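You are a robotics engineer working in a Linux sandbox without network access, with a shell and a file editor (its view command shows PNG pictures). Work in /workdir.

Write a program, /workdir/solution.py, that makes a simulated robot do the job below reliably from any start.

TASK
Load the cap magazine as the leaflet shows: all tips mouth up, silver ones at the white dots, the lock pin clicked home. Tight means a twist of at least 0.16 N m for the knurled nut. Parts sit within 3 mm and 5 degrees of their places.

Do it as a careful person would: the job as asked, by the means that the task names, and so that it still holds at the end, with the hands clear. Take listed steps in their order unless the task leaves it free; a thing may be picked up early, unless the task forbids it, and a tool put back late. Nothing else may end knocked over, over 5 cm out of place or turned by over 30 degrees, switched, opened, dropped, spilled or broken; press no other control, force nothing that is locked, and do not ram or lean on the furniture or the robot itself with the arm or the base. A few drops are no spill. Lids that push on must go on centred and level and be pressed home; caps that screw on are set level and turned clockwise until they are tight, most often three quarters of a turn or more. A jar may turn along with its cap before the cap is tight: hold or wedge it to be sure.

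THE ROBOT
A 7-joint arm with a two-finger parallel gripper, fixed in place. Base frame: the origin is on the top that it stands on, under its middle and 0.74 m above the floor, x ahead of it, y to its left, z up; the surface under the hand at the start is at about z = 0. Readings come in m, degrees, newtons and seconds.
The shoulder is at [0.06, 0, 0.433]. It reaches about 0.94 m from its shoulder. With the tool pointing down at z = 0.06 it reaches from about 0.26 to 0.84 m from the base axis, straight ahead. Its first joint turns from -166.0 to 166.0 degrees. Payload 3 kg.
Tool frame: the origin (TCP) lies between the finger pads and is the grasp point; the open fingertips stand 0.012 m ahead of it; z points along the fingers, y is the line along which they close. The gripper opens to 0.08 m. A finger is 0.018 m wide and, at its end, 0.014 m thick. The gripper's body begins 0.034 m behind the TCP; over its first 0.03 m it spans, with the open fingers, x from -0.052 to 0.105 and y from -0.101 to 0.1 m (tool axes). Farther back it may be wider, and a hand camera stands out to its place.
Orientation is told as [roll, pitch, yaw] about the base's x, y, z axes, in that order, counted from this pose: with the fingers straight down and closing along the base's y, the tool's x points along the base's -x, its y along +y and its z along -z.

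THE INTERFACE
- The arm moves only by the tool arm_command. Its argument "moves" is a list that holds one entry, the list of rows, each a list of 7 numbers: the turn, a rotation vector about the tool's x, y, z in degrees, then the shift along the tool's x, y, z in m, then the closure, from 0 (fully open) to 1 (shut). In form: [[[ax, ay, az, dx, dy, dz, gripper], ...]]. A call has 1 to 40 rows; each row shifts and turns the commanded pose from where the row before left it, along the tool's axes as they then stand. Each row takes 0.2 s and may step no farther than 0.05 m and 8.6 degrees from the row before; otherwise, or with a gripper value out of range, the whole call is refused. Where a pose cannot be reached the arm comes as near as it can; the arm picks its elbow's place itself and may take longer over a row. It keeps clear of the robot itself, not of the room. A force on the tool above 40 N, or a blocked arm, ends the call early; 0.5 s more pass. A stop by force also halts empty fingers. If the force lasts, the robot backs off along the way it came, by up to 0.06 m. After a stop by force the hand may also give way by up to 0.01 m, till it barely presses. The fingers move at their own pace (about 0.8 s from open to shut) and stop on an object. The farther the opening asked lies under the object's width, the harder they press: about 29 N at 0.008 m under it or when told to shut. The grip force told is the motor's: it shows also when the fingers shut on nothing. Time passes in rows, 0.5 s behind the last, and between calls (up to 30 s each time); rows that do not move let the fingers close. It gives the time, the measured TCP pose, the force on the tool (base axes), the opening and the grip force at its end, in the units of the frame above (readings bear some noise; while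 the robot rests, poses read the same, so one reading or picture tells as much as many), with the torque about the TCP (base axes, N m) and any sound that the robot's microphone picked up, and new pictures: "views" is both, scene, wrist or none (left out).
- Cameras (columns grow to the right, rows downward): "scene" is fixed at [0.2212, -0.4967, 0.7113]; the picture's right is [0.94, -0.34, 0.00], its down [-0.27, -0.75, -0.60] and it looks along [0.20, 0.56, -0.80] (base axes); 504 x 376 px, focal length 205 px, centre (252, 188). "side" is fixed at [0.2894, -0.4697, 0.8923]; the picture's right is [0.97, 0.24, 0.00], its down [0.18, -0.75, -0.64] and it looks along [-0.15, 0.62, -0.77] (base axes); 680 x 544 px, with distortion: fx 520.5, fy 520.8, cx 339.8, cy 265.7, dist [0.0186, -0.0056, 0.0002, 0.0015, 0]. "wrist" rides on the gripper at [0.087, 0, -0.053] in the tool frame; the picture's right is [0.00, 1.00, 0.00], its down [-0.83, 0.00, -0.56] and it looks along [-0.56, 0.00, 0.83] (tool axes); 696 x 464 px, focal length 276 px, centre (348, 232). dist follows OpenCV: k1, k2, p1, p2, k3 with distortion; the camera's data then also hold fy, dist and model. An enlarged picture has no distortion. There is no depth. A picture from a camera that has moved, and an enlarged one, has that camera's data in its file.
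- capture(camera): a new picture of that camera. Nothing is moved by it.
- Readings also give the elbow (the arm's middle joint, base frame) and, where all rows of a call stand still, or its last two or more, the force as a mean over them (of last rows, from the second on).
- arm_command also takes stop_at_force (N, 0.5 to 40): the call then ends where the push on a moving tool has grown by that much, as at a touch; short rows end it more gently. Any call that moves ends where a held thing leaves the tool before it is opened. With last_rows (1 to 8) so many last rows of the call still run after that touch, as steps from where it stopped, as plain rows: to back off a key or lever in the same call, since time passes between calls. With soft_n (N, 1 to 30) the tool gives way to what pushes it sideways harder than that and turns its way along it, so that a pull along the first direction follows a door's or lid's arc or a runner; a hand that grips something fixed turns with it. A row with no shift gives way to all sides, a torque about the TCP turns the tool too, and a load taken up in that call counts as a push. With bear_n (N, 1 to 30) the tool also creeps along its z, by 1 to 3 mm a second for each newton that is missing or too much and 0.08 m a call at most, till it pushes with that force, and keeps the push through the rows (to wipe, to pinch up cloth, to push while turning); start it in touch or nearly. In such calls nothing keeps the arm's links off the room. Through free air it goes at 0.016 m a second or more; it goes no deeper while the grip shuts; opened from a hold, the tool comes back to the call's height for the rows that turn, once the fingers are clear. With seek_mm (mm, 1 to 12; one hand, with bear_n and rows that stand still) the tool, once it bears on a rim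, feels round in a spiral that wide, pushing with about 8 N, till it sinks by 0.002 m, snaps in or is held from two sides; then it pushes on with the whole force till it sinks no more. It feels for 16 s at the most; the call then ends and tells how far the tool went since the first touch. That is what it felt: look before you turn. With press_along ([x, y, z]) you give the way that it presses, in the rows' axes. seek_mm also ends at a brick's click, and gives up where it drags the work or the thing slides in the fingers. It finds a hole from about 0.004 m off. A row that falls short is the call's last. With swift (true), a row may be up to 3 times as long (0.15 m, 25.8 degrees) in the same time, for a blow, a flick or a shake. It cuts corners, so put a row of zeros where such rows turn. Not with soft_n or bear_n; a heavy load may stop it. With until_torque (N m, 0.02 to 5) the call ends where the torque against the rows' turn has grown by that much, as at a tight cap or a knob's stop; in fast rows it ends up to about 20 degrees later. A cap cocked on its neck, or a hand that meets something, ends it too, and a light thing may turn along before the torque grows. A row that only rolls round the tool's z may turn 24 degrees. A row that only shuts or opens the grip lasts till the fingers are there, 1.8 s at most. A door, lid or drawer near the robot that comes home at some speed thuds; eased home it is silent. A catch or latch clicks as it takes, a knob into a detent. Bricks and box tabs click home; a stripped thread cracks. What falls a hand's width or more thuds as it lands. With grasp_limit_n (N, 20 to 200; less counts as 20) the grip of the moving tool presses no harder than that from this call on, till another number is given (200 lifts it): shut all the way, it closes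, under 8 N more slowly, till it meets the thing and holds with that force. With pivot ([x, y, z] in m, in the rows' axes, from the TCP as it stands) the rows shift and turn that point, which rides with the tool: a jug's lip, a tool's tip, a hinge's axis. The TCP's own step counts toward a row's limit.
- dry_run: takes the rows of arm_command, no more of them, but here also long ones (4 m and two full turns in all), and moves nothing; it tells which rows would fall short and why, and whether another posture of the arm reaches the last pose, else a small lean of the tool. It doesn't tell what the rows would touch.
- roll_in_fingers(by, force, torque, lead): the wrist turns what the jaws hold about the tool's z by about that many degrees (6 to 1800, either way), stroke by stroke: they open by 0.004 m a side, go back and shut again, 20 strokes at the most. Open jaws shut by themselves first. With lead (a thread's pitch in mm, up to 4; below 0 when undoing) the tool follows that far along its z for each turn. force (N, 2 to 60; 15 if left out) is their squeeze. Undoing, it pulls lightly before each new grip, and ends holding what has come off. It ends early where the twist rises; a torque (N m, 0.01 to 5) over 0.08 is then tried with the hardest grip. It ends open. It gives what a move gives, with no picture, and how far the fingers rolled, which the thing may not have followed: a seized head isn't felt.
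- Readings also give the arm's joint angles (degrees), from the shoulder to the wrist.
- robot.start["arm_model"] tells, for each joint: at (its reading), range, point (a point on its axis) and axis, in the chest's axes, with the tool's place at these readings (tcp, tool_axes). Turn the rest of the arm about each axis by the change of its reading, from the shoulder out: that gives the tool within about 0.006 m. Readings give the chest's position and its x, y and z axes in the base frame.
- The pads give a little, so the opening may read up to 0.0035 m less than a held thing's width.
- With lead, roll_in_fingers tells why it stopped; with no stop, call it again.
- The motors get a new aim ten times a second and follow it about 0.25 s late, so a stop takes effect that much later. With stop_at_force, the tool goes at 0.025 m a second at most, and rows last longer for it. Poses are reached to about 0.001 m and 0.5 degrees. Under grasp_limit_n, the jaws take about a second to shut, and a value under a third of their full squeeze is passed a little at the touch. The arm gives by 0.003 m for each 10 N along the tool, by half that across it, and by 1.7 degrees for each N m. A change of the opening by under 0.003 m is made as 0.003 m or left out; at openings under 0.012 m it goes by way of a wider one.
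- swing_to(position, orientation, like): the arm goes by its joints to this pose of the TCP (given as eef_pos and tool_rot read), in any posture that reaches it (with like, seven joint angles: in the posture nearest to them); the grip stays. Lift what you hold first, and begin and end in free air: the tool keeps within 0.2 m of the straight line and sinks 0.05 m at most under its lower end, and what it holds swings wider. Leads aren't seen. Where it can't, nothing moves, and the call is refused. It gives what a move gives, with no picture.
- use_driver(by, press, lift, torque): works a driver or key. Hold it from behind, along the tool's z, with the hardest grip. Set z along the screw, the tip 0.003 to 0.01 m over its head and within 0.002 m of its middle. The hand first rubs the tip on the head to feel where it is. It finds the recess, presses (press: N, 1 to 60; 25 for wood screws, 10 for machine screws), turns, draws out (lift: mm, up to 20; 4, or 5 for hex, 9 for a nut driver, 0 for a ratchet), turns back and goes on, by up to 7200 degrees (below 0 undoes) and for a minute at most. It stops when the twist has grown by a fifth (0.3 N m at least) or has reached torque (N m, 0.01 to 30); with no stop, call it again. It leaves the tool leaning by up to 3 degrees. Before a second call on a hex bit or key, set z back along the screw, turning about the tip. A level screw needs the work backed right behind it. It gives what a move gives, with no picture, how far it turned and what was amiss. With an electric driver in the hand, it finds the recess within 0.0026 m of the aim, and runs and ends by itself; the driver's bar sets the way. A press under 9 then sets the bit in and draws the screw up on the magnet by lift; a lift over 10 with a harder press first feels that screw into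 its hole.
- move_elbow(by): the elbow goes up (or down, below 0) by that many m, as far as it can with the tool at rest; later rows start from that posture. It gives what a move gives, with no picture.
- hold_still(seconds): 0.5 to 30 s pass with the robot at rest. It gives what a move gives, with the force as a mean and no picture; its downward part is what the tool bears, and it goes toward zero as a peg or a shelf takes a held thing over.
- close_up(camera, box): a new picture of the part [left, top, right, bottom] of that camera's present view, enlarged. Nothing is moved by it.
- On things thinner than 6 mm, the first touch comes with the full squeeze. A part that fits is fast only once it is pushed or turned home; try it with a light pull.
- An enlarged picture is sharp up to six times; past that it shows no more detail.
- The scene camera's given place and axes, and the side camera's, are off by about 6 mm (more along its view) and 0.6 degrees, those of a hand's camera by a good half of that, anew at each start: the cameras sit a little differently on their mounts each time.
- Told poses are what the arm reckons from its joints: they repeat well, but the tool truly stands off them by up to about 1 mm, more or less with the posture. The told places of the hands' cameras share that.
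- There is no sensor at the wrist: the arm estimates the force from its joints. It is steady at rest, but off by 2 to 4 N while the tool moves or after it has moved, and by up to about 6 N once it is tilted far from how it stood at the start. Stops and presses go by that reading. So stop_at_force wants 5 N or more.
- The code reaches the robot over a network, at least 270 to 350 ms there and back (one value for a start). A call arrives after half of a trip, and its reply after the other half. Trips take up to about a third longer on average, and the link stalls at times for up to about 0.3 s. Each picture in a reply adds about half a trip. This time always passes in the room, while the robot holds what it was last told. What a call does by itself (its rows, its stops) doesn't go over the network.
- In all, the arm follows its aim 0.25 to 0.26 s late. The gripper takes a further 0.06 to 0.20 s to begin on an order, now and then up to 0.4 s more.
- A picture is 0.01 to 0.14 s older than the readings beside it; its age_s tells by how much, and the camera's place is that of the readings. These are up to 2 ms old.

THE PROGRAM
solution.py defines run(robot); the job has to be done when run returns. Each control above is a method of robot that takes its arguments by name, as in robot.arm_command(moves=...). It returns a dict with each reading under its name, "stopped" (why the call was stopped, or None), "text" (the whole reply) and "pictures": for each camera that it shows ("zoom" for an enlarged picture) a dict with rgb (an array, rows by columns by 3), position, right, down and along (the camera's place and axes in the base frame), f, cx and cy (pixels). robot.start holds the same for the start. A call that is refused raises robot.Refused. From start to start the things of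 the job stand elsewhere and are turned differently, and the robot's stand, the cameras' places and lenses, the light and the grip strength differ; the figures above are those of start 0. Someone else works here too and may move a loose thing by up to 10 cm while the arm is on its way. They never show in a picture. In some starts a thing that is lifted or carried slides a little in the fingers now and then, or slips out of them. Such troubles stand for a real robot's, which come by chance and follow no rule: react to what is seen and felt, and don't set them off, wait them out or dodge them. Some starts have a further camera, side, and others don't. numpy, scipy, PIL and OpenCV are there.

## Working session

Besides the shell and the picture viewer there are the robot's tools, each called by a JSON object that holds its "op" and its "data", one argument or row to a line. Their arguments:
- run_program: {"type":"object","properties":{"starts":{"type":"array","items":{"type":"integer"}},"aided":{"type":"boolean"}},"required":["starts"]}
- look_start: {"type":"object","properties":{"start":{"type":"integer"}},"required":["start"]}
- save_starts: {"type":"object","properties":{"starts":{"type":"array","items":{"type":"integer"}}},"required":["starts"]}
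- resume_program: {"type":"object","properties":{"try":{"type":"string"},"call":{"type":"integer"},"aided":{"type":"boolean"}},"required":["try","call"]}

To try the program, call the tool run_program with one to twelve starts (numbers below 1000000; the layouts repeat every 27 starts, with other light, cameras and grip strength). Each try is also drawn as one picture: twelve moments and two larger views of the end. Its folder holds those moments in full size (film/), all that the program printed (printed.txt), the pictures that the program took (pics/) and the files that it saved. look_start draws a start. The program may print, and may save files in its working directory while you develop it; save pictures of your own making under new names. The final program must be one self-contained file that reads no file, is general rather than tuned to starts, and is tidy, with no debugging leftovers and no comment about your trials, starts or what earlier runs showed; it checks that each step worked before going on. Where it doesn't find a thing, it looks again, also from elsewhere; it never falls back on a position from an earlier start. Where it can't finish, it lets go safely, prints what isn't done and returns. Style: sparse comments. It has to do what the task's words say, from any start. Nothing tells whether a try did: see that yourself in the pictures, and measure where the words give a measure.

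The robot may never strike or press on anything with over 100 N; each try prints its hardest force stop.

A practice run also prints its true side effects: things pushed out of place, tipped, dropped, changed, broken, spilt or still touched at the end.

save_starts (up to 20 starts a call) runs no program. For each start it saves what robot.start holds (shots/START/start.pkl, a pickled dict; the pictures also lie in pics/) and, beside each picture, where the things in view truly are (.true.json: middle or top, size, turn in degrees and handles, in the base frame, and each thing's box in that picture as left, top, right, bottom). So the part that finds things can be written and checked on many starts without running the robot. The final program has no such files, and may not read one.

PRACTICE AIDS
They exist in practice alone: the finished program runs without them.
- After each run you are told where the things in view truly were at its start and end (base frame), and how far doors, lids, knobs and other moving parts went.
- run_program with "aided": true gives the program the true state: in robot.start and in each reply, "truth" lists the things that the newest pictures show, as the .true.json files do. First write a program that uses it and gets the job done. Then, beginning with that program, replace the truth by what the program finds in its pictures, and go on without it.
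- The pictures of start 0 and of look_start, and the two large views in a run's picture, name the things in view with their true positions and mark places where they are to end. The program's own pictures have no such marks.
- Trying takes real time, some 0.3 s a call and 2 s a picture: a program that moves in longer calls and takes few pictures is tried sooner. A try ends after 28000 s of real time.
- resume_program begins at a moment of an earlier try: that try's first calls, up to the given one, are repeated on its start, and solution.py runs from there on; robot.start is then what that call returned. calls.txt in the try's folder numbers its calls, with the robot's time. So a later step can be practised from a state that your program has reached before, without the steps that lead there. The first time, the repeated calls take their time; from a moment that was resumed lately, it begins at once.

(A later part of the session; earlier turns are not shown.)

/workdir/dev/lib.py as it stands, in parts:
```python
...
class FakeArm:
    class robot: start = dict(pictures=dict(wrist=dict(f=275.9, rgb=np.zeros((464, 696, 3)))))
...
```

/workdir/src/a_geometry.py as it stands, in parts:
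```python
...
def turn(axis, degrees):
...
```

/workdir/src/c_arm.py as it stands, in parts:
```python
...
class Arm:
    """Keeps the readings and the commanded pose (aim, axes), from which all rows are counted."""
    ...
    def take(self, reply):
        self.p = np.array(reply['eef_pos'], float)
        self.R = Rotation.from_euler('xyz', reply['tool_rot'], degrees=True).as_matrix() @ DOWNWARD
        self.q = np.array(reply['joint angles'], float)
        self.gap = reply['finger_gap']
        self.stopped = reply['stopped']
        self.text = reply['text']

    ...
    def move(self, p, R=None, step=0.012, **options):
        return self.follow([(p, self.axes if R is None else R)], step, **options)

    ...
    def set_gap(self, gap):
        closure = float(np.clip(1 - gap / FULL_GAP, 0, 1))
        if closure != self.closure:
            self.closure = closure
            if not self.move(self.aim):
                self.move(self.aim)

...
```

```bash
cd /workdir; cat src/g_sight.py
```

```text
# ---------------------------------------------------------------- finding things

SURE = 0.48
OFFSET_SPREAD = np.array([0.004, 0.004, 0.006, 0.006, 0.006, 0.006])
LEAFLET_FACE = np.array([[0.21, 0, 0], [0, 0.1565, 0.265]])
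ALL_WAYS = np.vstack([turn(2, np.linspace(0, 360, round(1 + 19 * np.sin(np.radians(pitch))), endpoint=False)) @ turn(1, pitch)
                      for pitch in range(0, 181, 18)])


def end_on(held):
    """1 if the camera looks along a held thing's axis, 0 if it looks across it."""
    return abs(unit(PAD - CAMERA_AT) @ held.R[:, 2])


class Sight:
    def __init__(self, arm, room):
        self.arm, self.room, self.camera = arm, room, Camera(arm.robot.start['pictures']['wrist'])

    def picture(self, p=None, radius=None):
        """A new picture, enlarged to that radius round p if one is given."""
        arm, camera = self.arm, self.camera
        if p is None:
            return Picture(arm.robot.capture(camera='wrist')['pictures']['wrist'], camera, arm.gap)
        d = ((p - arm.p) @ arm.R - camera.at) @ camera.axes - camera.offset[:3]
        focal = camera.f / max(d[2], 0.02)
        half = camera.size / 2 * np.clip(2 * radius * focal / camera.size[1], 1 / 6, 1)
        middle = np.clip(d[:2] * focal + camera.size / 2, half, camera.size - half)
        box = [int(round(x)) for x in (*middle - half, *middle + half)]
        return Picture(arm.robot.close_up(camera='wrist', box=box)['pictures']['zoom'], camera, arm.gap)

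    def fit(self, picture, kind, around, reach, axes=UPRIGHT, height=0.0, play=180):
        """The best pose near a place, with the origin at that height and these axes turned about the vertical: (quality, thing)."""
        step = np.clip(max(kind.radius / 12, reach / 12), 0.001, 0.004)
        period = kind.period if abs(axes[2, 2]) > 0.99 else 360
        span, pace = min(period / 2, play), min(np.degrees(1.4 * step / kind.extent), 8)
        turns = turn(2, np.arange(-(span // pace), span // pace + 1) * pace) @ axes
        centres = grid(at_height(around, height + (axes @ kind.middle)[2]), reach, step)
        _, p, R = match(picture, kind.shape, centres, turns, step, kind.middle)
        freedom = PLANAR if period else SLIDING
        _, p, R = refine([picture], kind.shape, p, R, freedom, (1.3 * step, 0.7 * step))
        if kind is WHEEL and span > 18:
            _, p, R = match(picture, kind.shape, p[None], R @ turn(2, POCKETS - 18), 0.001)
        quality, p, R = refine([picture], kind.shape, p, R, freedom, (0.001, 0.0007))
        return quality, Thing(kind, p, R)

    def tint(self, picture, thing):
        """Its middling brightness, its warmth where it is warmest and its middling greenness."""
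        mask = np.zeros(picture.rgb.shape[:2], np.uint8)
        body = thing.solids[0].corners
        picture.paint(mask, 0.8 * body + 0.2 * body.mean(0), 1)
        shown = mask * picture.clear > 0
        return np.diag(np.percentile(picture.colours[shown], (50, 75, 50), 0)) if shown.any() else np.full(3, np.nan)

    def named(self, picture, thing):
        """Whether its colour suits its kind; a tip gets the kind of its metal."""
        bright, warm, green = self.tint(picture, thing)
        if thing.kind.shape is TIP:
            thing.kind = COPPER if warm > 0.75 else SILVER
            return green > -0.35 if warm > 0.75 else bright > -0.9
        if thing.kind is PIN:
            return warm > 0.75 and green < -0.3
        return warm < 0.75 and (bright > -0.4 if thing.kind is COVER else bright < 0)

    def find_drum(self, picture):
        cell = 0.003
        g = np.arange(-0.6, 0.6, cell)
        places = at_height(picture.eye, 0.032) + np.stack([*np.meshgrid(g, g), np.zeros((len(g), len(g)))], -1)
        warm = picture.sample((picture.colours[..., 1] > 0.75).astype(np.float32), picture.project(places))
        r = length(np.stack(np.meshgrid(*[np.arange(-32, 33) * cell] * 2), -1))
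        inside, outside = r < 0.064, (r > 0.08) & (r < 0.096)
        score = cv2.filter2D(warm, -1, inside / inside.sum() - outside / outside.sum())
        for _ in range(3):
            spot = places.reshape(-1, 3)[score.argmax()]
            quality, drum = self.fit(self.picture(spot, 0.14), DRUM, spot, 0.018)
            if quality > 0.42:
                return drum
            score[apart(places, spot) < 0.06] = -1
        return None

    def find_wall(self, picture):
        """The wall stands along the table's edge behind the drum."""
        normals = heading(self.room.drum.yaw + 90 + np.arange(-15, 15.1, 0.5))
        depth = picture.ground(picture.table.astype(float), 0.0) @ normals.T
        edge = np.percentile(depth, 99.5, 0)
        inside = ((picture.table > 4) & (picture.table < picture.size - 4)).all(1)
        k = ((abs(depth[inside] - edge) < 0.005).sum(0) - 2 * abs(np.arange(len(normals)) - 30)).argmax()
        return slab(1, 2, 0, 2, (edge[k] + 1, 0)).placed(0 * UP, turn(2, bearing(normals[k])))

    def find_leaflet(self, picture):
        """The pose at which its face covers paper, and has the table round it: (score, thing)."""
        bright, warm, _ = np.moveaxis(picture.colours, 2, 0)
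        paper = np.where((bright > 0) & (warm > 0.3), 1.0, np.where(picture.odd, -0.2, -1.0))
        rim = [(x, 0) for x in np.linspace(-1, 1, 15)] + [(x, y) for x in (-1, 1) for y in np.linspace(0.05, 1, 10)]
        inward = np.array([(-x * (abs(x) == 1) / 0.21, (y == 0) / 0.308) for x, y in rim])
        drum = self.room.drum
        best = (-1, drum.p + 0.2 * drum.R[:, 1], drum.yaw)
        for reach, step, span, pace in ((0.4, 0.012, 48, 4), (0.018, 0.003, 5, 1)):
            field = cv2.GaussianBlur((paper * picture.clear).astype(np.float32), (0, 0), 0.4 * step * picture.scale(drum.p))
            places, found = grid(best[1], reach, step), []
            for yaw in best[2] + np.arange(-span, span + 1, pace):
                inner, outer = (picture.sample(field, picture.project(
                    places[:, None] + (rim + side * (0.003 + 0.7 * step) * inward) @ LEAFLET_FACE @ turn(2, yaw).T)) for side in (1, -1))
                score = np.minimum(inner, -outer).clip(0).mean(1) + 0.3 * inner.mean(1)
                found.append((score.max(), places[score.argmax()], yaw))
            best = max(found, key=lambda f: f[0])
        return best[0], Thing(LEAFLET, best[1], turn(2, best[2]))

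    def calibrate(self, views):
        """Fits the camera's offset and the drum's pose to views (picture, tool p, tool R); gives how many served."""
        drum, camera = self.room.drum, self.camera
        camera.at = np.mean([(picture.told_at - p) @ R for picture, p, R in views], 0)
        camera.axes = Rotation.from_matrix([R.T @ picture.told_axes for picture, _, R in views]).mean().as_matrix()
        marks = np.vstack([0.066 * heading(np.arange(0, 360, 60)) + 0.032 * UP, [POST_AT, 0, 0.05]])

        def misses(x):
            camera.offset = x[:6] * OFFSET_SPREAD
            drum.p, drum.R = start + x[6:8] @ (0.03 * np.eye(3)[:2]), turn(2, yaw + 4 * x[8])
            return np.concatenate([(picture.project(drum.p + marks @ drum.R.T) - uv).ravel() / picture.scale(drum.p) / spread
                                   for picture, uv, spread in sightings] + [x])

        start, yaw, x = drum.p, drum.yaw, np.zeros(9)
        for search in (0.02, 0.004):
            sightings = []
            for picture, _, _ in views:
                p, R = max((match(picture, DRUM.shape, grid(drum.p + dz * UP, search, 0.002), [drum.R], 0.002)
                            for dz in np.linspace(-0.6, 0.6, 7) * search), key=lambda found: found[0])[1:]
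                quality, p, R = refine([picture], DRUM.shape, p, R, ANY_WAY, (0.004, 0.003, 0.002, 0.001, 0.0007))
                if quality > 0.5:
                    sightings.append((picture, picture.project(p + marks @ R.T), 0.0004 + 0.002 * length(picture.eye - p)))
            x = least_squares(misses, x, loss='soft_l1', f_scale=2).x
            misses(x)
        return len(sightings)

    def scan(self):
        """Adds the things on the table that are in view and not yet known."""
        picture, room = self.picture(), self.room
        unknown = cv2.fillConvexPoly(np.zeros_like(picture.odd), cv2.convexHull(picture.table), 1) & (picture.clear > 0)
        unknown = cv2.erode(unknown, np.ones((7, 7), np.uint8)) & picture.odd
        for outline in cv2.findContours(unknown, cv2.RETR_LIST, cv2.CHAIN_APPROX_SIMPLE)[0]:
            if cv2.contourArea(outline) < np.pi * (0.013 * picture.f / picture.eye[2]) ** 2:
                cv2.drawContours(unknown, [outline], 0, 1, -1)

        def explain(solids, margin):
            mask = np.zeros_like(unknown)
            for s in solids:
                picture.paint(mask, s.corners, 1)
            unknown[cv2.dilate(mask, cv2.getStructuringElement(cv2.MORPH_ELLIPSE, (2 * margin + 1,) * 2)) > 0] = 0

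        explain(STAND + [s for t in room.fixed for s in t.solids], 4)
        explain([s for t in room.loose if t.kind is not CLUTTER for s in t.solids], 3)
        cell = 0.0015
        g = np.arange(-0.45, 0.45, cell)
        places = at_height(picture.eye, 0.012) + np.stack([*np.meshgrid(g, g), np.zeros((len(g), len(g)))], -1)
        pixels = picture.project(places)
        near = (apart(places, picture.eye) < 0.9 * picture.eye[2]) & (apart(places, SHOULDER) < 0.95)
        for block in room.all(LONG_BLOCK, SQUARE_BLOCK):
            self.scan_block(block)
        for _ in range(45):
            depth = cv2.distanceTransform(picture.sample(unknown, pixels) * near, cv2.DIST_L2, 5) * cell
            spot, radius = places.reshape(-1, 3)[depth.argmax()], depth.max()
            if radius < 0.0035:
                break
            thing = self.identify(spot, radius)
            if thing:
                self.add(thing)
                explain(thing.solids + (self.scan_block(thing) if thing.kind.name in HOLES else []), 3)
            elif 0.006 < radius < 0.03 and clearance(spot[None, None], room.solids(), beneath=False)[0] > 0.015:
                room.loose.append(Thing(CLUTTER, at_height(spot, 0), UPRIGHT))
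            explain([column(0.8 * radius if thing else 1.3 * radius, 0.011, 0.013, spot)], 1)

    def knows(self, thing):
        return any(t.kind.shape is thing.kind.shape and length(t.middle - thing.middle) < 0.012 for t in self.room.loose + self.room.fixed)

    def add(self, thing):
        """Enters a thing unless it is known already; it takes the place of what could not be named there."""
        room = self.room
        if not self.knows(thing):
            room.loose = [t for t in room.loose if t.kind is not CLUTTER or apart(t.p, thing.middle) > thing.kind.extent + 0.012]
            room.loose.append(thing)

    def identify(self, spot, radius):
        """The thing on the table that makes a patch of that radius, or None."""
        picture = self.picture(spot, 1.8 * radius + 0.025)
        kinds = [k for k in (WHEEL, SILVER, COVER, NUT, PIN, *BLOCKS)
                 if (0.012 if k is COVER else 0.4 * k.radius) < radius < 1.6 * k.radius + 0.005
                 and (k.shape is TIP or not any(t.kind is k for t in self.room.loose + self.room.fixed))]
        found = []
        for kind in kinds:
            reach = 0.012 + 0.4 * abs(kind.radius - radius) + 0.02 * (kind is LONG_BLOCK)
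            for rest in kind.rests:
                quality, thing = self.fit(picture, kind, spot, reach, *rest)
                if quality > SURE and self.named(picture, thing):
                    found.append((quality + 2 * min(kind.extent, 0.07) + 0.1 * (rest is kind.rests[0]), thing))
        return max(found, key=lambda f: f[0])[1] if found else None

    def locate(self, pictures, kind, around, reach):
        """A thing that may lie any way and on anything, from pictures taken from several sides; None if there is none."""
        room = self.room
        solids = [s for t in room.fixed + room.loose if t.kind not in (CLUTTER, LEAFLET) for s in t.solids
                  if s.distance(at_height(around, s.high[2])[None])[0] < reach]
        top = max([0] + [s.high[2] for s in solids])
        step, turns = 0.002, ALL_WAYS
        if kind.period:
            _, level = max((self.fit(pictures[0], kind, around, reach, UPRIGHT, z) for z in np.arange(0, top + 0.02, 0.012)),
                           key=lambda f: f[0])
            step, turns, solids = 0.003, np.vstack([leans(7, 14, 21) @ turn(2, yaw) @ level.R for yaw in (-3, 0, 3)]), []
            around, reach = level.middle, 0.015
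        places = np.vstack([grid(at_height(around, z), reach, step) for z in np.arange(0.004, top + 0.028, step)])
        places = places[clearance(places[:, None], solids) > 0.002]
        scores, axes = match_in_space(pictures, kind, places, turns, step)
        found = []
        for _ in range(4):
            k = scores.argmax()
            _, p, R = refine(pictures, kind.shape, places[k] - axes[k] @ kind.middle, axes[k], ANY_WAY, (1.6 * step, step, 0.0015, 0.001))
            quality = np.mean([refine([picture], kind.shape, p, R, SLIDING, (0.001, 0.0007))[0] for picture in pictures])
            thing = Thing(kind, p, R)
            if quality > 0.55 and self.named(pictures[0], thing) and not self.knows(thing):
                found.append((quality, thing))
            scores[length(places - places[k]) < 0.007] = -1
        return self.rested(pictures[0], max(found, key=lambda f: f[0])[1]) if found else None

    def rested(self, picture, thing):
        """The thing measured anew as lying flat on the top under it, if it nearly does."""
        floor, axis = self.room.floor(thing.middle, thing.middle[2] + 0.001), thing.R[:, 2]
        for axes, height in thing.kind.rests:
            flat = swivel(axis, UP if axes is UPRIGHT else axis * [1, 1, 0])
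            if rotation_between(flat, UPRIGHT) < (2.5 if thing.kind.period else 7) and abs(thing.p[2] - floor - height) < 0.004:
                return self.fit(picture, thing.kind, thing.middle, 0.004, flat @ thing.R, floor + height, 4)[1]
        return thing

    def scan_block(self, block):
        """Adds the tips that stand in a block and gives their solids."""
        if apart(block.p, self.arm.p + self.arm.R @ CAMERA_AT) > 0.3:
            return []
        picture, solids = self.picture(block.middle, 0.075), []
        for hole in HOLES[block.kind.name]:
            tip = self.tip_at(picture, block.p + block.R @ np.array([*hole, 4]) / 1000)
            if tip:
                self.add(tip)
                solids += tip.solids
        return solids

    def tip_at(self, picture, p):
        """The tip that stands in a dark hole at p, if there is one; its rim is brighter than what lies round it."""
        quality, tip = self.fit(picture, SUNK_TIP, p, 0.003, UPRIGHT, p[2])
        circles = tip.p + 0.0228 * UP + np.multiply.outer([0.007, 0.0095], heading(np.arange(0, 360, 10)))
        rim, around = np.median(picture.sample(picture.colours, picture.project(circles)), 1)
        if quality > SURE and rim[0] > around[0] - 0.12 and rim[1] < 2:
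            return Thing(COPPER if self.tint(picture, tip)[1] > 0.75 else SILVER, tip.p, tip.R)
        return None

    def confirm(self, thing):
        """The thing as it is seen from close by, or None if it is not about there."""
        picture = self.picture(thing.middle, thing.kind.extent + 0.016)
        quality, seen = self.fit(picture, thing.kind, thing.middle, 0.009, thing.R, thing.p[2], 12)
        return seen if quality > SURE and self.named(picture, seen) and seen.kind is thing.kind else None

    def seated(self, goal):
        """The thing that is seen at its goal in the magazine, or None."""
        if goal.kind is NUT:
            return None if self.nut_height(goal.p) is None else goal
        picture = self.picture(goal.middle, goal.kind.extent + 0.016)
        if goal.kind.shape is TIP:
            return self.tip_at(picture, goal.p)
        kind = SUNK_PIN if goal.kind is PIN else goal.kind
        _, seen = self.fit(picture, kind, goal.middle, 0.004, goal.R, goal.p[2], 12)
        quality, p, _ = refine([picture], kind.shape, seen.p, seen.R, LEVEL if kind.period else SHIFTING, (0.0015, 0.001, 0.0007))
        return Thing(goal.kind, at_height(seen.p, goal.p[2]), seen.R) if quality > 0.55 and length(p - goal.p) < 0.004 else None

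    def nut_height(self, seat):
        """How far the nut stands above its seat on the stud, or None if it is not there."""
        picture = self.picture(seat + 0.014 * UP, 0.04)
        _, p, R = match(picture, NUT.shape, seat + np.outer(np.arange(-0.003, 0.014, 0.0005), UP), [UPRIGHT], 0.001)
        quality, p, R = refine([picture], NUT.shape, p, R, SHIFTING * [0.1, 0.1, 1, 0, 0, 0], (0.0015, 0.001, 0.0007))
        return p[2] - seat[2] if quality > 0.35 and self.named(picture, Thing(NUT, p, R)) else None

    def drift(self, thing):
        """How far a part of the magazine appears from its place in this posture; notes how it has turned in its play."""
        kind = thing.kind
        picture = self.picture(thing.middle, kind.extent + 0.01)
        _, seen = self.fit(picture, kind, thing.middle, 0.004, self.room.drum.R, thing.p[2], 0 if kind is DRUM else 12)
        quality, p, R = refine([picture], kind.shape, seen.p, seen.R, LEVEL, (0.002, 0.0015, 0.001, 0.0007))
        if quality < SURE or length(p - thing.p) > 0.006:
            return 0 * UP
        if kind is not DRUM:
            thing.R = R
        return p - thing.p

    def hold(self, held):
        """How a thing sits in the fingers now (in the tool's axes), or None if it can't be made out."""
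        kind, arm = held.kind, self.arm
        picture = self.picture(arm.p + arm.R @ held.middle, 1.3 * kind.extent + 0.012)
        expected = held.moved(picture.tool_p, picture.tool_R)
        x, y, z = picture.tool_R.T
        ray = picture.tool_R @ unit(PAD - CAMERA_AT)
        freedom = ANY_WAY if kind.period else np.array([[*0.002 * z, 0, 0, 0], [*0.00015 * ray, 0, 0, 0], [*0.0003 * y, 0, 0, 0],
                                                        [0, 0, 0, *0.03 * y]])
        pivot = (PAD - held.p) @ held.R
        pitches = np.arange(-10, 11) * 1.5 if kind.period else np.arange(-10, 11) * 4 if end_on(held) < 0.9 else [0]
        turns = [spin(np.radians(pitch) * y) @ expected.R @ turn(2, yaw)
                 for pitch in pitches for yaw in ((-6, -3, 0, 3, 6) if kind.period else (0,))]
        places = grid(picture.tool_p + picture.tool_R @ PAD, 0.011, 0.001, np.array([x * bool(kind.period), z]))
        found = []
        for bonus, (p, R) in ((0.04, (expected.p, expected.R)), (0, match(picture, kind.shape, places, turns, 0.0012, pivot)[1:])):
            quality, p, R = refine([picture], kind.shape, p, R, freedom, (0.002, 0.0012, 0.0008, 0.0006))
            found.append((quality + bonus, Thing(kind, p, R)))
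        quality, seen = max(found, key=lambda f: f[0])
        return seen.seen_from(picture.tool_p, picture.tool_R) if quality > 0.4 else None
```

```bash
cd /workdir; cat src/h_plan.py; cat dev/hook.py dev/f.sh tmp/v2.py tmp/nut.py dev/sum.py x.sh
```

```text
# ---------------------------------------------------------------- choosing poses

WAYS_OUT = [0.035 * UP, 0.02 * UP] + [0.06 * h + z * UP for z in (0.035, 0.005) for h in heading(np.arange(0, 360, 45))]


class Approach:
    """A working pose of the tool; it is reached from posture by way of hover and above."""

    def __init__(self, p, R, gap, above, hover, posture, cost):
        self.p, self.R, self.gap, self.above, self.hover, self.posture, self.cost = p, R, gap, above, hover, posture, cost


def approaches(solids, near, p, R, costs, gap, rise=0.0, load=None, margin=0.004):
    """The tool poses at which hand and arm keep clear, best first. load: the points of what is held there."""
    fingers = finger_points(gap)
    heights = np.linspace(0, rise, 4 if rise else 1)
    finger_room = np.min([clearance(place_points(fingers, p + h * UP, R), solids, beneath=False) for h in heights], 0)
    hand_room = np.min([clearance(place_points(HAND, p + h * UP, R), solids) for h in heights]
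                       + [clearance(place_points(CAMERA_BODY, p, R), STAND) - 0.009], 0)
    costs = costs + 5000 * np.maximum(0.007 - finger_room, 0) + 1500 * np.maximum(0.018 - hand_room, 0)
    queue = [(costs[i], i, None) for i in np.nonzero((finger_room > 0.3 * margin) & (hand_room > margin))[0]]
    heapq.heapify(queue)
    while queue:
        cost, i, found = heapq.heappop(queue)
        if found is None:
            q, effort = best_posture(p[i], R[i], solids, near)
            if q is not None:
                heapq.heappush(queue, (cost + effort, i, q))
        elif isinstance(found, Approach):
            yield found
        else:
            above, way, posture = p[i] + rise * UP, 0 * UP, found
            if rise:
                way, posture = way_out(solids, found, above, R[i], np.vstack([fingers, HAND]), None if load is None else load + rise * UP)
            if posture is not None:
                cost += 200 * length(way[:2])
                heapq.heappush(queue, (cost, i, Approach(p[i], R[i], gap, above, above + way, posture, cost)))


def way_out(solids, q, p, R, points, load):
    points = place_points(points, p, R)
    if load is not None:
        points = np.vstack([points, load])
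    at_first = clearance(points[None], solids)[0]
    ends = np.array(WAYS_OUT)[:, None]
    room = np.min([clearance(points + share * ends, solids) + 0.008 * (1 - share) for share in (0.25, 0.5, 0.75, 1)], 0)
    ease = np.minimum(np.minimum(room, 0.012), clearance(points + ends, STAND) / 3)
    for k in np.argsort(-ease, kind='stable')[:4]:
        if room[k] > max(min(at_first - 0.001, 0.008), 0.002):
            posture = best_posture(p + WAYS_OUT[k], R, solids, q, 0.6)[0]
            if posture is not None and abs(posture - q).max() < 45:
                return WAYS_OUT[k], posture
    return 0 * UP, None


def viewpoints(target, distance, yaw):
    """Tool poses that see the target in the middle of the part of the picture that the fingers leave free."""
    options = list(itertools.product(leans(12, 24, 36), range(-180, 180, 20)))
    R = np.array([L @ attitude(yaw + offset, 22) for L, offset in options])
    p = np.array([target + distance * L[:, 2] for L, _ in options]) - R @ CAMERA_AT
    return p, R, np.array([angle_between(L[:, 2], UP) + 0.4 * abs(offset) for L, offset in options])


def view_room(eyes, target, solids):
    """How far the line of sight from each eye keeps from the solids."""
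    return clearance(target + (eyes - target)[:, None] * np.linspace(0.2, 1, 25)[:, None], solids)


# Heights along a thing's axis: where the pads go when it stands and when it lies, and the top that lies under them.
GRIPS = {WHEEL: (0.02, 0, 0.0132), COVER: (0.012, 0, 0.004), NUT: (0.0142, 0.011, 0), SILVER: (0.0235, 0.019, 0),
         COPPER: (0.0235, 0.019, 0), PIN: (0.0125, 0.0125, 0)}
WIDTHS = {WHEEL: 0.03, COVER: 0.03, NUT: 0.03, SILVER: 0.016, COPPER: 0.016, PIN: 0.016}


def finger_depth(R):
    """How far the fingers reach below the tool's origin."""
    return -(R[..., 2, :] @ finger_points(0.016).T).min(-1)


def by_its_ends(held):
    return abs(held.R[1, 2]) > 0.7


def grip_width(held):
    return np.ptp(held.kind.corners[:, 2]) if by_its_ends(held) else WIDTHS[held.kind]


def gripped(thing, p, R):
    """The thing in the tool's axes, once the pads have drawn it to the middle and turned it square."""
    held = thing.seen_from(p, R)
    axis = held.R[:, 2]
    level = held.kind.corners[:, 2]
    pivot = held.p + axis * ((level.min() + level.max()) / 2 if by_its_ends(held) else (PAD - held.p) @ axis)
    squared = swivel(axis, axis * ([0, 1, 0] if by_its_ends(held) else [1, 0, 1]))
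    axes = squared @ held.R
    if not held.kind.period:
        x = UP if by_its_ends(held) else np.cross([0, 1, 0], axes[:, 2])
        axes = np.stack([x, np.cross(axes[:, 2], x), axes[:, 2]], 1)
    return Thing(held.kind, pivot * [1, 0, 1] + squared @ (held.p - pivot), axes)


def serves(held):
    """The nut has to be held level, and the pin so that the camera sees its shaft."""
    if held.kind is NUT:
        return angle_between(held.R[:, 2], -UP) < 8
    return not by_its_ends(held) and (held.kind is not PIN or end_on(held) < 0.6)


def combinations(*choices):
    return np.reshape(np.meshgrid(*choices), (len(choices), -1))


class Planner:
    def __init__(self, arm, room):
        self.arm, self.room, self.refused = arm, room, []

    def dislike(self, p, R):
        return sum((length(p - at) < 0.03) * (30 * (off < 18) + 1000 * (off < 3))
                   for at, axes in self.refused for off in [rotation_between(R, axes)])

    def grips(self, thing):
        """The ways to grip a thing, best first; closer quarters are tried when the roomy ones have run out."""
        def by_cost(*streams):
            return heapq.merge(*streams, key=lambda grip: grip.cost)

        any_tilt = np.arange(-38, 62, 3)
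        if abs(thing.R[2, 2]) > 0.5:
            roomy = self.standing_grips(thing, np.arange(0, 360, 10), (0, 12, -12, 24, -24, -29, 35, -33, 42, 47, 51, 55, 58))
            close = (self.standing_grips(thing, np.arange(yaw, yaw + 40, 5), any_tilt, 0.007, 0.002) for yaw in range(0, 360, 40))
        else:
            tilts = 0, 15, -15, 28, -28, 36, 41, 46, 51
            roomy = by_cost(*(self.lying_grips(thing, ends, tilts, (0, 0.005, -0.005)) for ends in (False, True)))
            close = (self.lying_grips(thing, ends, any_tilt, aside, 0.008, 0.002)
                     for ends in (False, True) for aside in (0, 0.005, -0.005, 0.009, -0.009))
        yield from itertools.takewhile(lambda grip: grip.cost < 1000, roomy)
        yield from by_cost(*close)

    def standing_grips(self, thing, yaws, tilts, play=0.014, margin=0.004):
        level, _, deck = GRIPS[thing.kind]
        side = np.sign(thing.R[2, 2])
        axis = side * thing.R[:, 2]
        yaw, tilt, higher = combinations(yaws, tilts, (0, 1))
        R = attitude(yaw, tilt)
        level = (level if side > 0 else -0.004) + higher * 0.0001 * abs(tilt)
        if deck:
            level = np.maximum(level, side * deck + 0.002 + finger_depth(R) + R[:, 2] @ PAD)
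        R = swivel(UP, axis) @ R
        costs = 1.2 * abs(tilt) + 10 * (tilt != 0) + 15 * higher + 150 * abs(R[:, 2, 1])
        return self.pinches(thing, thing.p + level[:, None] * axis, R, costs, WIDTHS[thing.kind] + play, margin)

    def lying_grips(self, thing, by_ends, tilts, asides, play=0.014, margin=0.004):
        axis, ends = thing.R[:, 2], thing.kind.corners[:, 2]
        side, skew, tilt, aside = combinations((0, 180), (0, 7, -7, 14, -14, 24, -24), tilts, asides)
        yaw = bearing(axis) + side + skew + 90 * by_ends
        level, width = ((ends.min() + ends.max()) / 2, np.ptp(ends)) if by_ends else (GRIPS[thing.kind][1], WIDTHS[thing.kind])
        costs = 1.5 * np.minimum(abs(tilt), 2 * abs(tilt - 46)) + 3 * abs(skew) + 6000 * abs(aside) + 90 * by_ends
        return self.pinches(thing, thing.p + level * axis + aside[:, None] * heading(yaw), attitude(yaw, tilt), costs, width + play, margin)

    def pinches(self, thing, pads, R, costs, gap, margin):
        p = pads - R @ PAD
        floor = self.room.floor(thing.middle, thing.middle[2] + 0.004, thing)
        p[:, 2] = np.maximum(p[:, 2], floor + 0.002 + finger_depth(R))
        return approaches(self.room.solids(thing), self.arm.q, p, R, costs + self.dislike(p, R) + 50000 * (0.004 - margin), gap, 0.03,
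                          np.vstack([s.corners for s in thing.solids]), margin)

    def tool_for(self, held, goal, spins):
        """The tool poses that put a held thing at its goal, and by how much the fingers keep it above that."""
        R = goal.R @ turn(2, spins) @ held.R.T
        p = goal.p - R @ held.p
        short = 0 * spins
        if held.kind.shape is TIP or goal.p[2] < WHEEL_SEAT - 0.001:
            floor = self.room.floor(goal.middle, goal.middle[2] + 0.004)
            short = np.maximum(floor + (0.003 if floor else 0.0012) + finger_depth(R) - p[:, 2], 0)
        return p + short[:, None] * UP, R, short

    def puts(self, held, goal, near):
        """The ways to bring a held thing to its goal, best first."""
        p, R, short = self.tool_for(held, goal, np.zeros(1) if held.kind.period else np.arange(0, 360, 10))
        on_shaft = apart(goal.p, self.room.drum.p) < 0.01
        rise = STUD_TOP + 0.008 - goal.p[2] if on_shaft else 0.036
        load = np.vstack([s.corners for s in goal.solids])
        ok = short < short.min() + 0.002
        return approaches(self.room.solids(), near, p[ok], R[ok], self.dislike(p[ok], R[ok]) + 2000 * short[ok],
                          grip_width(held) + 0.008, rise, load)

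    def transfer(self, thing, goal):
        """The best grip with which a thing can be brought to its goal in one go: (cost, grip)."""
        best, known = (np.inf, None), {}
        for grip in itertools.islice(self.grips(thing), 150):
            if grip.cost > best[0] - 8:
                break
            held = gripped(thing, grip.p, grip.R)
            key = tuple(held.R.round(2).ravel())
            if key not in known:
                known[key] = next(self.puts(held, goal, grip.posture), None) if serves(held) else None
            if known[key]:
                best = min(best, (grip.cost + known[key].cost + 60 * max(end_on(held) - 0.6, 0), grip), key=lambda b: b[0])
        return best

    def free_spots(self, kind):
        """Free places on the table within easy reach, the nearest first."""
        spots = grid(at_height(self.room.drum.p, 0), 0.5, 0.025)
        inside = np.array([cv2.pointPolygonTest(self.room.table, (x, y), True) for x, y, _ in spots.tolist()])
        spots = spots[(inside > 0.1) & (abs(apart(spots, SHOULDER) - 0.5) < 0.2)]
        solids = [s for s in self.room.solids() if s is not TABLE]
        room = np.min([clearance((spots + z * UP)[:, None], solids, cap=0.2) for z in (0.003, 0.08)], 0) - kind.extent
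        cost = apart(spots, self.arm.p) + abs(apart(spots, SHOULDER) - 0.47) + 8 * np.maximum(0.1 - room, 0)
        chosen = []
        for k in np.argsort(cost):
            if room[k] > 0.02 and all(apart(spots[k], c) > 0.08 for c in chosen):
                chosen.append(spots[k])
        return chosen[:8]

    def parking(self, held, rests, goal):
        """Where to put a held thing down, if possible so that it can be brought to the goal from there: (thing, put)."""
        options = (Thing(held.kind, spot + height * UP, turn(2, yaw) @ axes)
                   for spot in self.free_spots(held.kind) for axes, height in rests
                   for yaw in (range(0, 360, 20) if held.kind.period or axes is not UPRIGHT else (0,)))
        best = (np.inf, None, None)
        for tried, thing in enumerate(options):
            put = next(self.puts(held, thing, self.arm.q), None)
            if put and put.cost < best[0]:
                onward = min(self.transfer(thing, goal)[0], 400) if goal else 0
                best = min(best, (put.cost + onward, thing, put), key=lambda b: b[0])
            if best[0] < 70 + 3 * tried:
                break
        return best[1:]


import pickle, time
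np.set_printoptions(precision=4, suppress=True, linewidth=170)
LOG = open('log.txt', 'w'); T0 = time.time(); TRUTH = {}; SAVE = [True]; DRY = ['']
def log(*a): print(*a, file=LOG, flush=True)
def mm(p): return str((np.array(p) * 1000).round(1).tolist())
_take = Arm.take
def take(self, reply):
    _take(self, reply); self.n = getattr(self, 'n', -1) + 1; self.t = reply['time_s']; self.F = reply['wrist_force']
    if 'truth' in reply: self.truth = reply['truth']
    extra = [l for l in self.text.split('\n') if l.split(':')[0] not in ('time_s','eef_pos','tool_rot','wrist_force','mean force','wrist_torque','finger_gap','grasp_force','joint angles','elbow','chest position','chest axes','stops so far','truth',"joints allow a turn about the tool's z of") and 'picture' not in l and l.strip()]
    if extra: log(f'  [{self.n}] t{self.t}', mm(self.p), 'F', self.F, 'gap', round(self.gap * 1000, 1), ' | '.join(extra).replace("the commanded pose now lies on the row's line, as far along as the tool got", '').replace('the force on the tool changed by as much as was asked', 'FORCE')[:400])
Arm.take = take
_reaches = Arm.reaches
def reaches(self, way):
    r = _reaches(self, way); self.n += 1
    if not r: log('  dry run refuses', DRY[0][-200:])
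    return r
Arm.reaches = reaches
_picture = Sight.picture
def picture(self, p=None, radius=None):
    pic = _picture(self, p, radius); self.arm.n += 1; pic.n = self.arm.n; pic.truth = TRUTH.get('last')
    if SAVE[0]:
        ok, png = cv2.imencode('.jpg', pic.rgb[..., ::-1], [cv2.IMWRITE_JPEG_QUALITY, 97, cv2.IMWRITE_JPEG_SAMPLING_FACTOR, cv2.IMWRITE_JPEG_SAMPLING_FACTOR_444])
        with open('shots.pkl', 'ab') as f:
            pickle.dump(dict(n=pic.n, jpg=png, f=pic.f, cx=pic.middle[0], cy=pic.middle[1], position=pic.told_at, right=pic.told_axes[:, 0], down=pic.told_axes[:, 1], along=pic.told_axes[:, 2],
                             arm_p=self.arm.p, arm_R=self.arm.R, gap=pic.gap, camera=dict(self.camera.__dict__), truth=pic.truth, at=p, radius=radius), f)
    return pic
Sight.picture = picture
def nearest(pic, thing):
    if not pic.truth: return ''
    t = min(pic.truth, key=lambda t: apart(np.array(t['centre']), thing.middle))
    return f"| {t['name']} d{apart(np.array(t['centre']), thing.middle) * 1000:.1f} yaw{t['yaw']} tilt{t['tilt']} z{t['foot_top_z'][0]}"
_fit = Sight.fit
def fit(self, pic, kind, around, reach, axes=UPRIGHT, *a, **k):
    q, t = _fit(self, pic, kind, around, reach, axes, *a, **k)
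    up = abs(t.R[2, 2]) > 0.5
    log(f'  fit[{pic.n}] {kind.name} pitch{angle_between(t.R[:, 2], UP):.0f} q{q:.2f}', mm(t.p), f'yaw{t.yaw if up else bearing(t.R[:, 2]):.1f} tint', self.tint(pic, t).round(2), nearest(pic, t))
    return q, t
Sight.fit = fit
def traced(cls, name, show=lambda r: ''):
    f = getattr(cls, name)
    def g(self, *a, **k):
        arm = self.arm if hasattr(self, 'arm') else self
        log(f'{name}[{arm.n}] t{arm.t} real{time.time() - T0:.0f}', *[x.kind.name + mm(x.p) if isinstance(x, Thing) else x.name if isinstance(x, Kind) else mm(x) if isinstance(x, np.ndarray) and x.shape == (3,) else round(x, 4) if isinstance(x, float) else '' for x in a])
        try: r = f(self, *a, **k)
        except Trouble as e: log(f'  TROUBLE in {name}[{arm.n}]: {e}'); raise
        s = show(r)
        if s: log('  ->', s)
        return r
    setattr(cls, name, g)
traced(Sight, 'identify', lambda t: t.kind.name if t else 'nothing')
traced(Sight, 'find_leaflet', lambda r: f'{r[0]:.2f} {mm(r[1].p + r[1].R[:, 1] * 0.0965)} {r[1].yaw:.1f}')
traced(Sight, 'find_wall', lambda s: f'{s.corners[0]} {bearing(s.normals[0]):.1f} {-s.offsets[2]:.3f}')
traced(Sight, 'calibrate', lambda r: f'views {r} q {np.round(QUAL[-14:], 2)}')
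for n in ('scan',): traced(Sight, n)
for n in ('look_round', 'calibrate', 'install', 'take', 'set_down', 'let_go', 'inspect', 'straighten', 'tighten', 'take_stock', 'study', 'search', 'withdraw'): traced(Job, n)
traced(Sight, 'locate', lambda t: f'{t.kind.name} {mm(t.p)} axis {t.R[:, 2].round(2)} q {np.round(QUAL[-22:], 2)}' if t else f'NOTHING q {np.round(QUAL[-16:], 2)}')
traced(Sight, 'nut_height', lambda h: f'{h} q{QUAL[-1]:.2f}')
traced(Arm, 'roll', str); traced(Arm, 'holds_twist', str)
traced(Job, 'sink', lambda r: str(r))
traced(Sight, 'seated', lambda t: (mm(t.p) + f' yaw{t.yaw:.1f}' if t else 'NOT SEEN') + f' q{QUAL[-1]:.2f}')
traced(Sight, 'drift', lambda d: mm(d) + f' q{QUAL[-1]:.2f}')
_survey = Job.survey
def survey(job):
    first = not hasattr(job, 'surveyed'); job.surveyed = 1; log(f'survey[{job.arm.n}] real{time.time() - T0:.0f}'); _survey(job)
    log('  missing', [k.name for k in job.room.missing()], 'loose', len(job.room.loose), 'offset', (job.sight.camera.offset * [1000, 1000, 1000, 57.3, 57.3, 57.3]).round(2), 'at', mm(job.sight.camera.at))
    if first and len(job.room.fixed) < 3: pickle.dump(dict(wall=job.room.furniture[-1].__dict__, table=job.room.table, things=[(t.kind.name, t.p, t.R) for t in job.room.fixed + job.room.loose], mount=job.sight.camera.offset), open('room.pkl', 'wb'))
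Job.survey = survey
_hold = Sight.hold
def hold(self, held):
    seen = _hold(self, held)
    log(f'  hold[{self.arm.n}] {held.kind.name}', 'NOT MADE OUT' if not seen else f'moved {mm(seen.middle - held.middle)} turned {np.degrees(Rotation.from_matrix(seen.R @ held.R.T).as_rotvec()).round(1)} now {mm(seen.middle)} q{QUAL[-2]:.2f}/{QUAL[-1]:.2f}', 'gap', round(self.arm.gap * 1000, 1))
    return seen
Sight.hold = hold
QUAL = []; _refine = refine
def refine(*a):
    r = _refine(*a); QUAL.append(r[0]); return r
_come = Job.come_above
def come_above(job, a, *m):
    log(f'  come[{job.arm.n}] to', mm(a.p), f'yaw{bearing(a.R[:, 1]) - 90:.0f} tilt{np.degrees(np.arcsin(a.R[2, 0])):.0f} cost{a.cost:.0f} way', mm(a.hover - a.above), 'q', a.posture.round())
    try: return _come(job, a, *m)
    finally:
        if abs(job.arm.q - a.posture).max() > 15: log('  posture is', job.arm.q)
Job.come_above = come_above
_swing = Arm.swing
def swing(arm, q, splits=2):
    if splits < 2: log('  swing split', splits)
    return _swing(arm, q, splits)
Arm.swing = swing

class Spy:
    def __init__(self, robot): self.r = robot
    def __getattr__(self, name):
        f = getattr(self.r, name)
        if name not in ('capture', 'close_up', 'swing_to', 'dry_run'): return f
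        def g(**k):
            try: reply = f(**k)
            except self.r.Refused as e: log('  REFUSED', name, str(e)[:150]); raise
            TRUTH['last'] = reply.get('truth'); DRY[0] = reply['text'] if name == 'dry_run' else ''; return reply
        return g
_init = Arm.__init__
Arm.__init__ = lambda self, robot: _init(self, Spy(robot))

_run = run
def run(robot):
    try: _run(robot)
    finally: log('END real', round(time.time() - T0))
f () 
{ 
    awk -v a="$2" -v b="$3" '{ if (match($0,/\[[0-9]+\]/)) n=substr($0,RSTART+1,RLENGTH-2)+0; if (n>=a && n<=b) print }' runs/$1/log.txt | cut -c1-${4:-200}
}
exec(open('/workdir/dev/lib.py').read())
S=shots(sys.argv[1]); ns=[int(x) for x in sys.argv[3:]]
ims=[]
for n in ns:
    n=min(S,key=lambda k:abs(k-n-0.1)); p=pic_of(S[n]); im=bgr(p); cv2.putText(im,str(n),(5,25),0,0.9,(0,255,255),2); ims.append(cv2.resize(im,(522,348),interpolation=cv2.INTER_AREA))
    for t in (p.truth or []):
        if any(w in t['name'] for w in sys.argv[2].split(',')): print(n,t['name'],t['centre'],t['yaw'],t['tilt'],t['foot_top_z'])
while len(ims)%min(3,len(ims)): ims.append(0*ims[0])
c=min(3,len(ims))
cv2.imwrite('/workdir/tmp/o.png',np.vstack([np.hstack(ims[i:i+c]) for i in range(0,len(ims),c)]))
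exec(open('/workdir/dev/lib.py').read())
import re
for d in sorted(sum([glob.glob(f'/workdir/runs/{a}*') for a in sys.argv[1:]],[])):
    L=open(d+'/log.txt').read().split('\n'); S=shots(d.split('/')[-1])
    i=[k for k,l in enumerate(L) if l.startswith('tighten')]
    if not i: continue
    n0=int(re.search(r'\[(\d+)\]',L[i[0]])[1]); out=[]
    for l in L[i[0]:]:
        if l.startswith('take['): n1=int(re.search(r'\[(\d+)\]',l)[1]); break
        m=re.match(r'  \[(\d+)\].*(row \d+: the torque|rolled: [\d.-]+|torque asked)',l)
        if m: out.append((int(m[1]),m[2][:11]+('!' if 'torque asked' in l else '')))
    for n,s in S.items():
        if n0<n<n1+40:
            for t in s['truth'] or []:
                if 'nut' in t['name']: out.append((n,f"y{t['yaw']:.0f}z{t['foot_top_z'][0]*1000:.0f}"))
    print(d.split('/')[-1],*[o[1] for o in sorted(out)])
# short digest of runs: python3 dev/sum.py 027 [more]
import sys,glob,re
for d in sorted(sum([glob.glob(f'/workdir/runs/{a}*') for a in sys.argv[1:]],[]),key=lambda d:(d.split('_')[0],int(d.split('start')[1]))):
    try: L=open(d+'/log.txt').read().split('\n')
    except FileNotFoundError: print(d,'no log'); continue
    k=int(d.split('start')[1]); print('==',d.split('/')[-1],'layout',k%27,L[-2] if len(L)>1 else '')
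    cur='';last=''
    for l in L:
        if l.startswith('install'): cur=re.sub(r' t[\d.]+ real\d+','',l)[7:].split('[')[0:2]; cur=cur[1].replace(']','')
        show=False
        if 'TROUBLE' in l:
            m=l.split(': ',1)[1]; show=m!=last; last=m
        elif l.startswith(('take','come','  come','survey')): last=''
        if 'NOT MADE' in l or 'REFUSED' in l and 0 or 'dry run' in l or 'posture is' in l or l.startswith('set_down') or ('missing [' in l and 'missing []' not in l): show=True
        if l.startswith('  [') and ('heard' in l and 'snap' not in l or 'stopped' in l and not any(w in l for w in ('FORCE','torque asked','it sank','snapped'))): show=True
        if l.startswith('  hold') and 'moved' in l:
            v=[float(x) for x in re.findall(r'-?\d+\.?\d*',l.split('moved')[1].split('now')[0])]
            show=max(map(abs,v[:3]))>1.6 or max(map(abs,v[3:6]))>3
        if l.startswith('  [') and 'first touch' in l: l=l.split('F [')[0]+'seek '+l.split('first touch:')[1][:32]; show=True
        if show: print('  ',cur,'|',l.strip()[:170])
#!/bin/bash
# dev build: sources + logging hooks (+ an experiment that overrides run)
cd /workdir; cat src/*.py dev/hook.py ${1:+dev/$1.py} > solution.py
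```

```bash
cd /workdir; python3 tmp/nut.py 036 033; for r in 036_start4 036_start8; do echo == $r; awk '/^tighten/{p=1} p&&/^take\[/{exit} p' runs/$r/log.txt | cut -c1-330; done
```

```text
033_start2 y23z77 y23z77 rolled: 600 y142z75 rolled: 600 y-102z73 rolled: 600 y15z71 torque aske! y28z69 row 28: the y28z69 y28z69 y28z69 y28z69 y28z69
033_start24 y-166z77 y-166z77 rolled: 600 y-40z75 rolled: 600 y78z73 rolled: 600 y173z71 rolled: 600 y-168z69 row 4: the  y-168z69 y-168z69 y-168z69 y-168z69
033_start5 y-27z77 y-27z77 rolled: 600 y99z75 rolled: 600 y-142z73 rolled: 600 y-22z71 rolled: 600 y-29z69 row 37: the y-29z69 y-29z69 y-29z69 y-29z69
033_start6 y-175z77 y-175z77 rolled: 600 y-57z75 rolled: 600 y63z73 rolled: 600 y-178z71 torque aske! y-174z69 row 3: the  y-174z69 y-174z69 y-174z69 y-174z69 y-174z69
033_start9 y-62z77 y-62z77 rolled: 600 y56z75 rolled: 600 y177z73 rolled: 600 y-63z71 torque aske! y-79z69 rolled: 600 y-79z69 row 37: the y-79z69 y-79z69 y-79z69 y-79z69 y-79z69
036_start0 y155z77 y155z77 rolled: 600 y-91z75 rolled: 600 y28z73 rolled: 600 y147z71 rolled: 600 y155z69 row 9: the  y155z69 y155z69 y155z69 y155z69
036_start10 y-117z77 y-117z77 rolled: 600 y-2z75 rolled: 600 y117z73 rolled: 600 y-124z71 torque aske! y-116z69 row 3: the  y-116z69 y-116z69 y-116z69 y-116z69 y-116z69
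036_start12 y33z77 y33z77 rolled: 600 y149z75 rolled: 600 y-95z73 rolled: 600 y24z71 torque aske! y34z69 row 27: the y34z69 y34z69 y34z69 y34z69
036_start14 y100z77 y100z77 rolled: 600 y-136z75 rolled: 600 y-17z73 rolled: 600 y102z71 torque aske! y100z69 row 3: the  y100z69 y100z69 y100z69 y100z69 y100z69
036_start4 y175z77 y175z77 rolled: 600 y-65z75 rolled: 600 y54z73 rolled: 600 y173z71 row 19: the y152z71 y152z71 y152z71 y152z71 y152z71
036_start7 y-26z77 y-26z77 rolled: 600 y100z75 rolled: 600 y-141z73 rolled: 600 y-21z71 torque aske! y-27z69 row 2: the  y-27z69 y-27z69 y-27z69 y-27z69
036_start8 y116z77 y116z77 rolled: 600 y-119z75 rolled: 600 y1z73 rolled: 600 y121z71 row 21: the y96z71 y96z71 y96z71 y96z71
== 036_start4
tighten[677] t917.5 real470
  come[678] to [477.9, 88.0, 88.5] yaw-20 tilt0 cost10 way [0.0, 0.0, 35.0] q [ 13.  16.  -1. 150.   1.  14.  31.]
drift[681] t921.5 real471 cover[477.9, 88.0, 51.0]
  fit[682] cover pitch0 q0.61 [477.9, 87.7, 51.0] yaw-134.6 tint [ 0.18  0.52 -0.02] | pocket wheel d0.9 yaw-135.0 tilt0 z0.026
  -> [-0.2, -0.3, 0.3] q0.64
nut_height[683] t924.4 real472 [477.7, 87.7, 69.3]
  -> 0.00736715797210169 q0.70
roll[693] t936.5 real475 
  [694] t978.3 [477.7, 88.7, 92.8] F [-0.2, 0.2, -0.4] gap 46.1 fingers rolled: 600.0 | strokes: 5
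  -> False
nut_height[696] t981.1 real495 [477.7, 87.7, 69.3]
  -> 0.005009315580428456 q0.76
roll[706] t991.6 real499 
  [707] t1041.8 [476.9, 88.3, 92.2] F [0.2, 0.4, -0.8] gap 47.0 fingers rolled: 600.0 | strokes: 5
  -> False
nut_height[709] t1044.6 real519 [477.7, 87.7, 69.3]
  -> 0.0031851669149757927 q0.80
roll[719] t1055.2 real522 
  [720] t1097.0 [477.7, 88.4, 89.1] F [1.1, -0.6, 0.0] gap 46.1 fingers rolled: 600.0 | strokes: 5
  -> False
nut_height[722] t1099.9 real540 [477.7, 87.7, 69.3]
  -> 0.0009820909332908523 q0.75
holds_twist[732] t1110.4 real544
  [735] t1117.7 [477.3, 88.4, 89.6] F [1.4, 1.2, 0.3] gap 30.1 stopped in row 19: the torque grew by the amount asked; the commanded pose is now the measured one
  -> True
== 036_start8
tighten[738] t1025.2 real524
  come[739] to [274.9, 200.3, 88.5] yaw-130 tilt0 cost19 way [0.0, 0.0, 20.0] q [   5.   13.   22.  166.  -64.    5. -140.]
drift[742] t1029.5 real525 cover[274.9, 200.3, 51.0]
  fit[743] cover pitch0 q0.65 [275.0, 201.2, 51.0] yaw-90.0 tint [ 0.3   0.44 -0.02] | pocket wheel d1.2 yaw-89.0 tilt0 z0.026
  -> [0.0, 0.8, -0.2] q0.66
  posture is [  10.8   18.6   14.   161.2  -81.3    4.4 -124.7]
nut_height[744] t1031.9 real526 [275.0, 201.1, 68.8]
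  -> 0.008215301158880695 q0.70
roll[749] t1038.4 real529 
  [750] t1080.5 [275.0, 199.9, 94.2] F [-0.7, 0.1, -0.6] gap 45.9 fingers rolled: 600.0 | strokes: 5
  -> False
nut_height[752] t1083.3 real551 [275.0, 201.1, 68.8]
  -> 0.005225942776611106 q0.79
roll[759] t1090.5 real553 
  [760] t1131.4 [275.6, 199.6, 91.1] F [-0.3, -0.5, -2.9] gap 44.9 fingers rolled: 600.0 | strokes: 5
  -> False
nut_height[762] t1133.7 real575 [275.0, 201.1, 68.8]
  -> 0.0028853060093676913 q0.79
roll[772] t1144.2 real578 
  [773] t1185.5 [275.3, 200.1, 89.4] F [-0.4, 0.5, -2.1] gap 44.9 fingers rolled: 600.0 | strokes: 5
  -> False
nut_height[775] t1187.8 real599 [275.0, 201.1, 68.8]
  -> 0.0009307334190866989 q0.82
holds_twist[785] t1198.5 real602
  [789] t1211.5 [275.1, 200.5, 89.8] F [-0.5, 0.1, -2.6] gap 29.7 stopped in row 21: the torque grew by the amount asked; the commanded pose is now the measured one
  -> True
```

```bash
cd /workdir; ls dev | tr '\n' ' '; sed -n '728,737p' runs/036_start4/calls.txt | cut -c1-200; cat > dev/t1.py <<'E'
def run(robot):
    arm = Arm(robot)
    arm.move(arm.aim, arm.axes @ turn(2, 5))
    arm.set_gap(0)
    def rd(tag):
        r = robot.hold_still(seconds=0.5); arm.take(r); print(tag, r['wrist_torque'], r['wrist_force'], r['finger_gap'], r['grasp_force'], round(arm.q[6],1))
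    rd(0)
    for k in range(1, 21):
        r = robot.arm_command(moves=[[[0,0,1.25,0,0,0,1.0]]*4]); print(5*k, r['wrist_torque'][2], r['wrist_force'], r['finger_gap'], r['joint angles'][6], [t['yaw'] for t in r.get('truth', []) if 'nut' in t['name']])
E
./x.sh t1
```

```text
base.py chk.py common.py e1.py e10.py e11.py e12.py e13.py e2.py e3.py e4.py e5.py e6.py e7.py e8.py e9.py end.py f.sh fit.py hook.py kin.py layouts.pkl lib.py mklay.py plan.py s1.py s2.py sum.py 728 1105.8 s arm_command
729 1107.1 s hold_still
730 1108.1 s arm_command
731 1109.4 s hold_still
732 1110.4 s arm_command
733 1111.4 s arm_command
734 1112.8 s arm_command
735 1117.7 s arm_command
736 1119.0 s arm_command
737 1120.9 s arm_command
```

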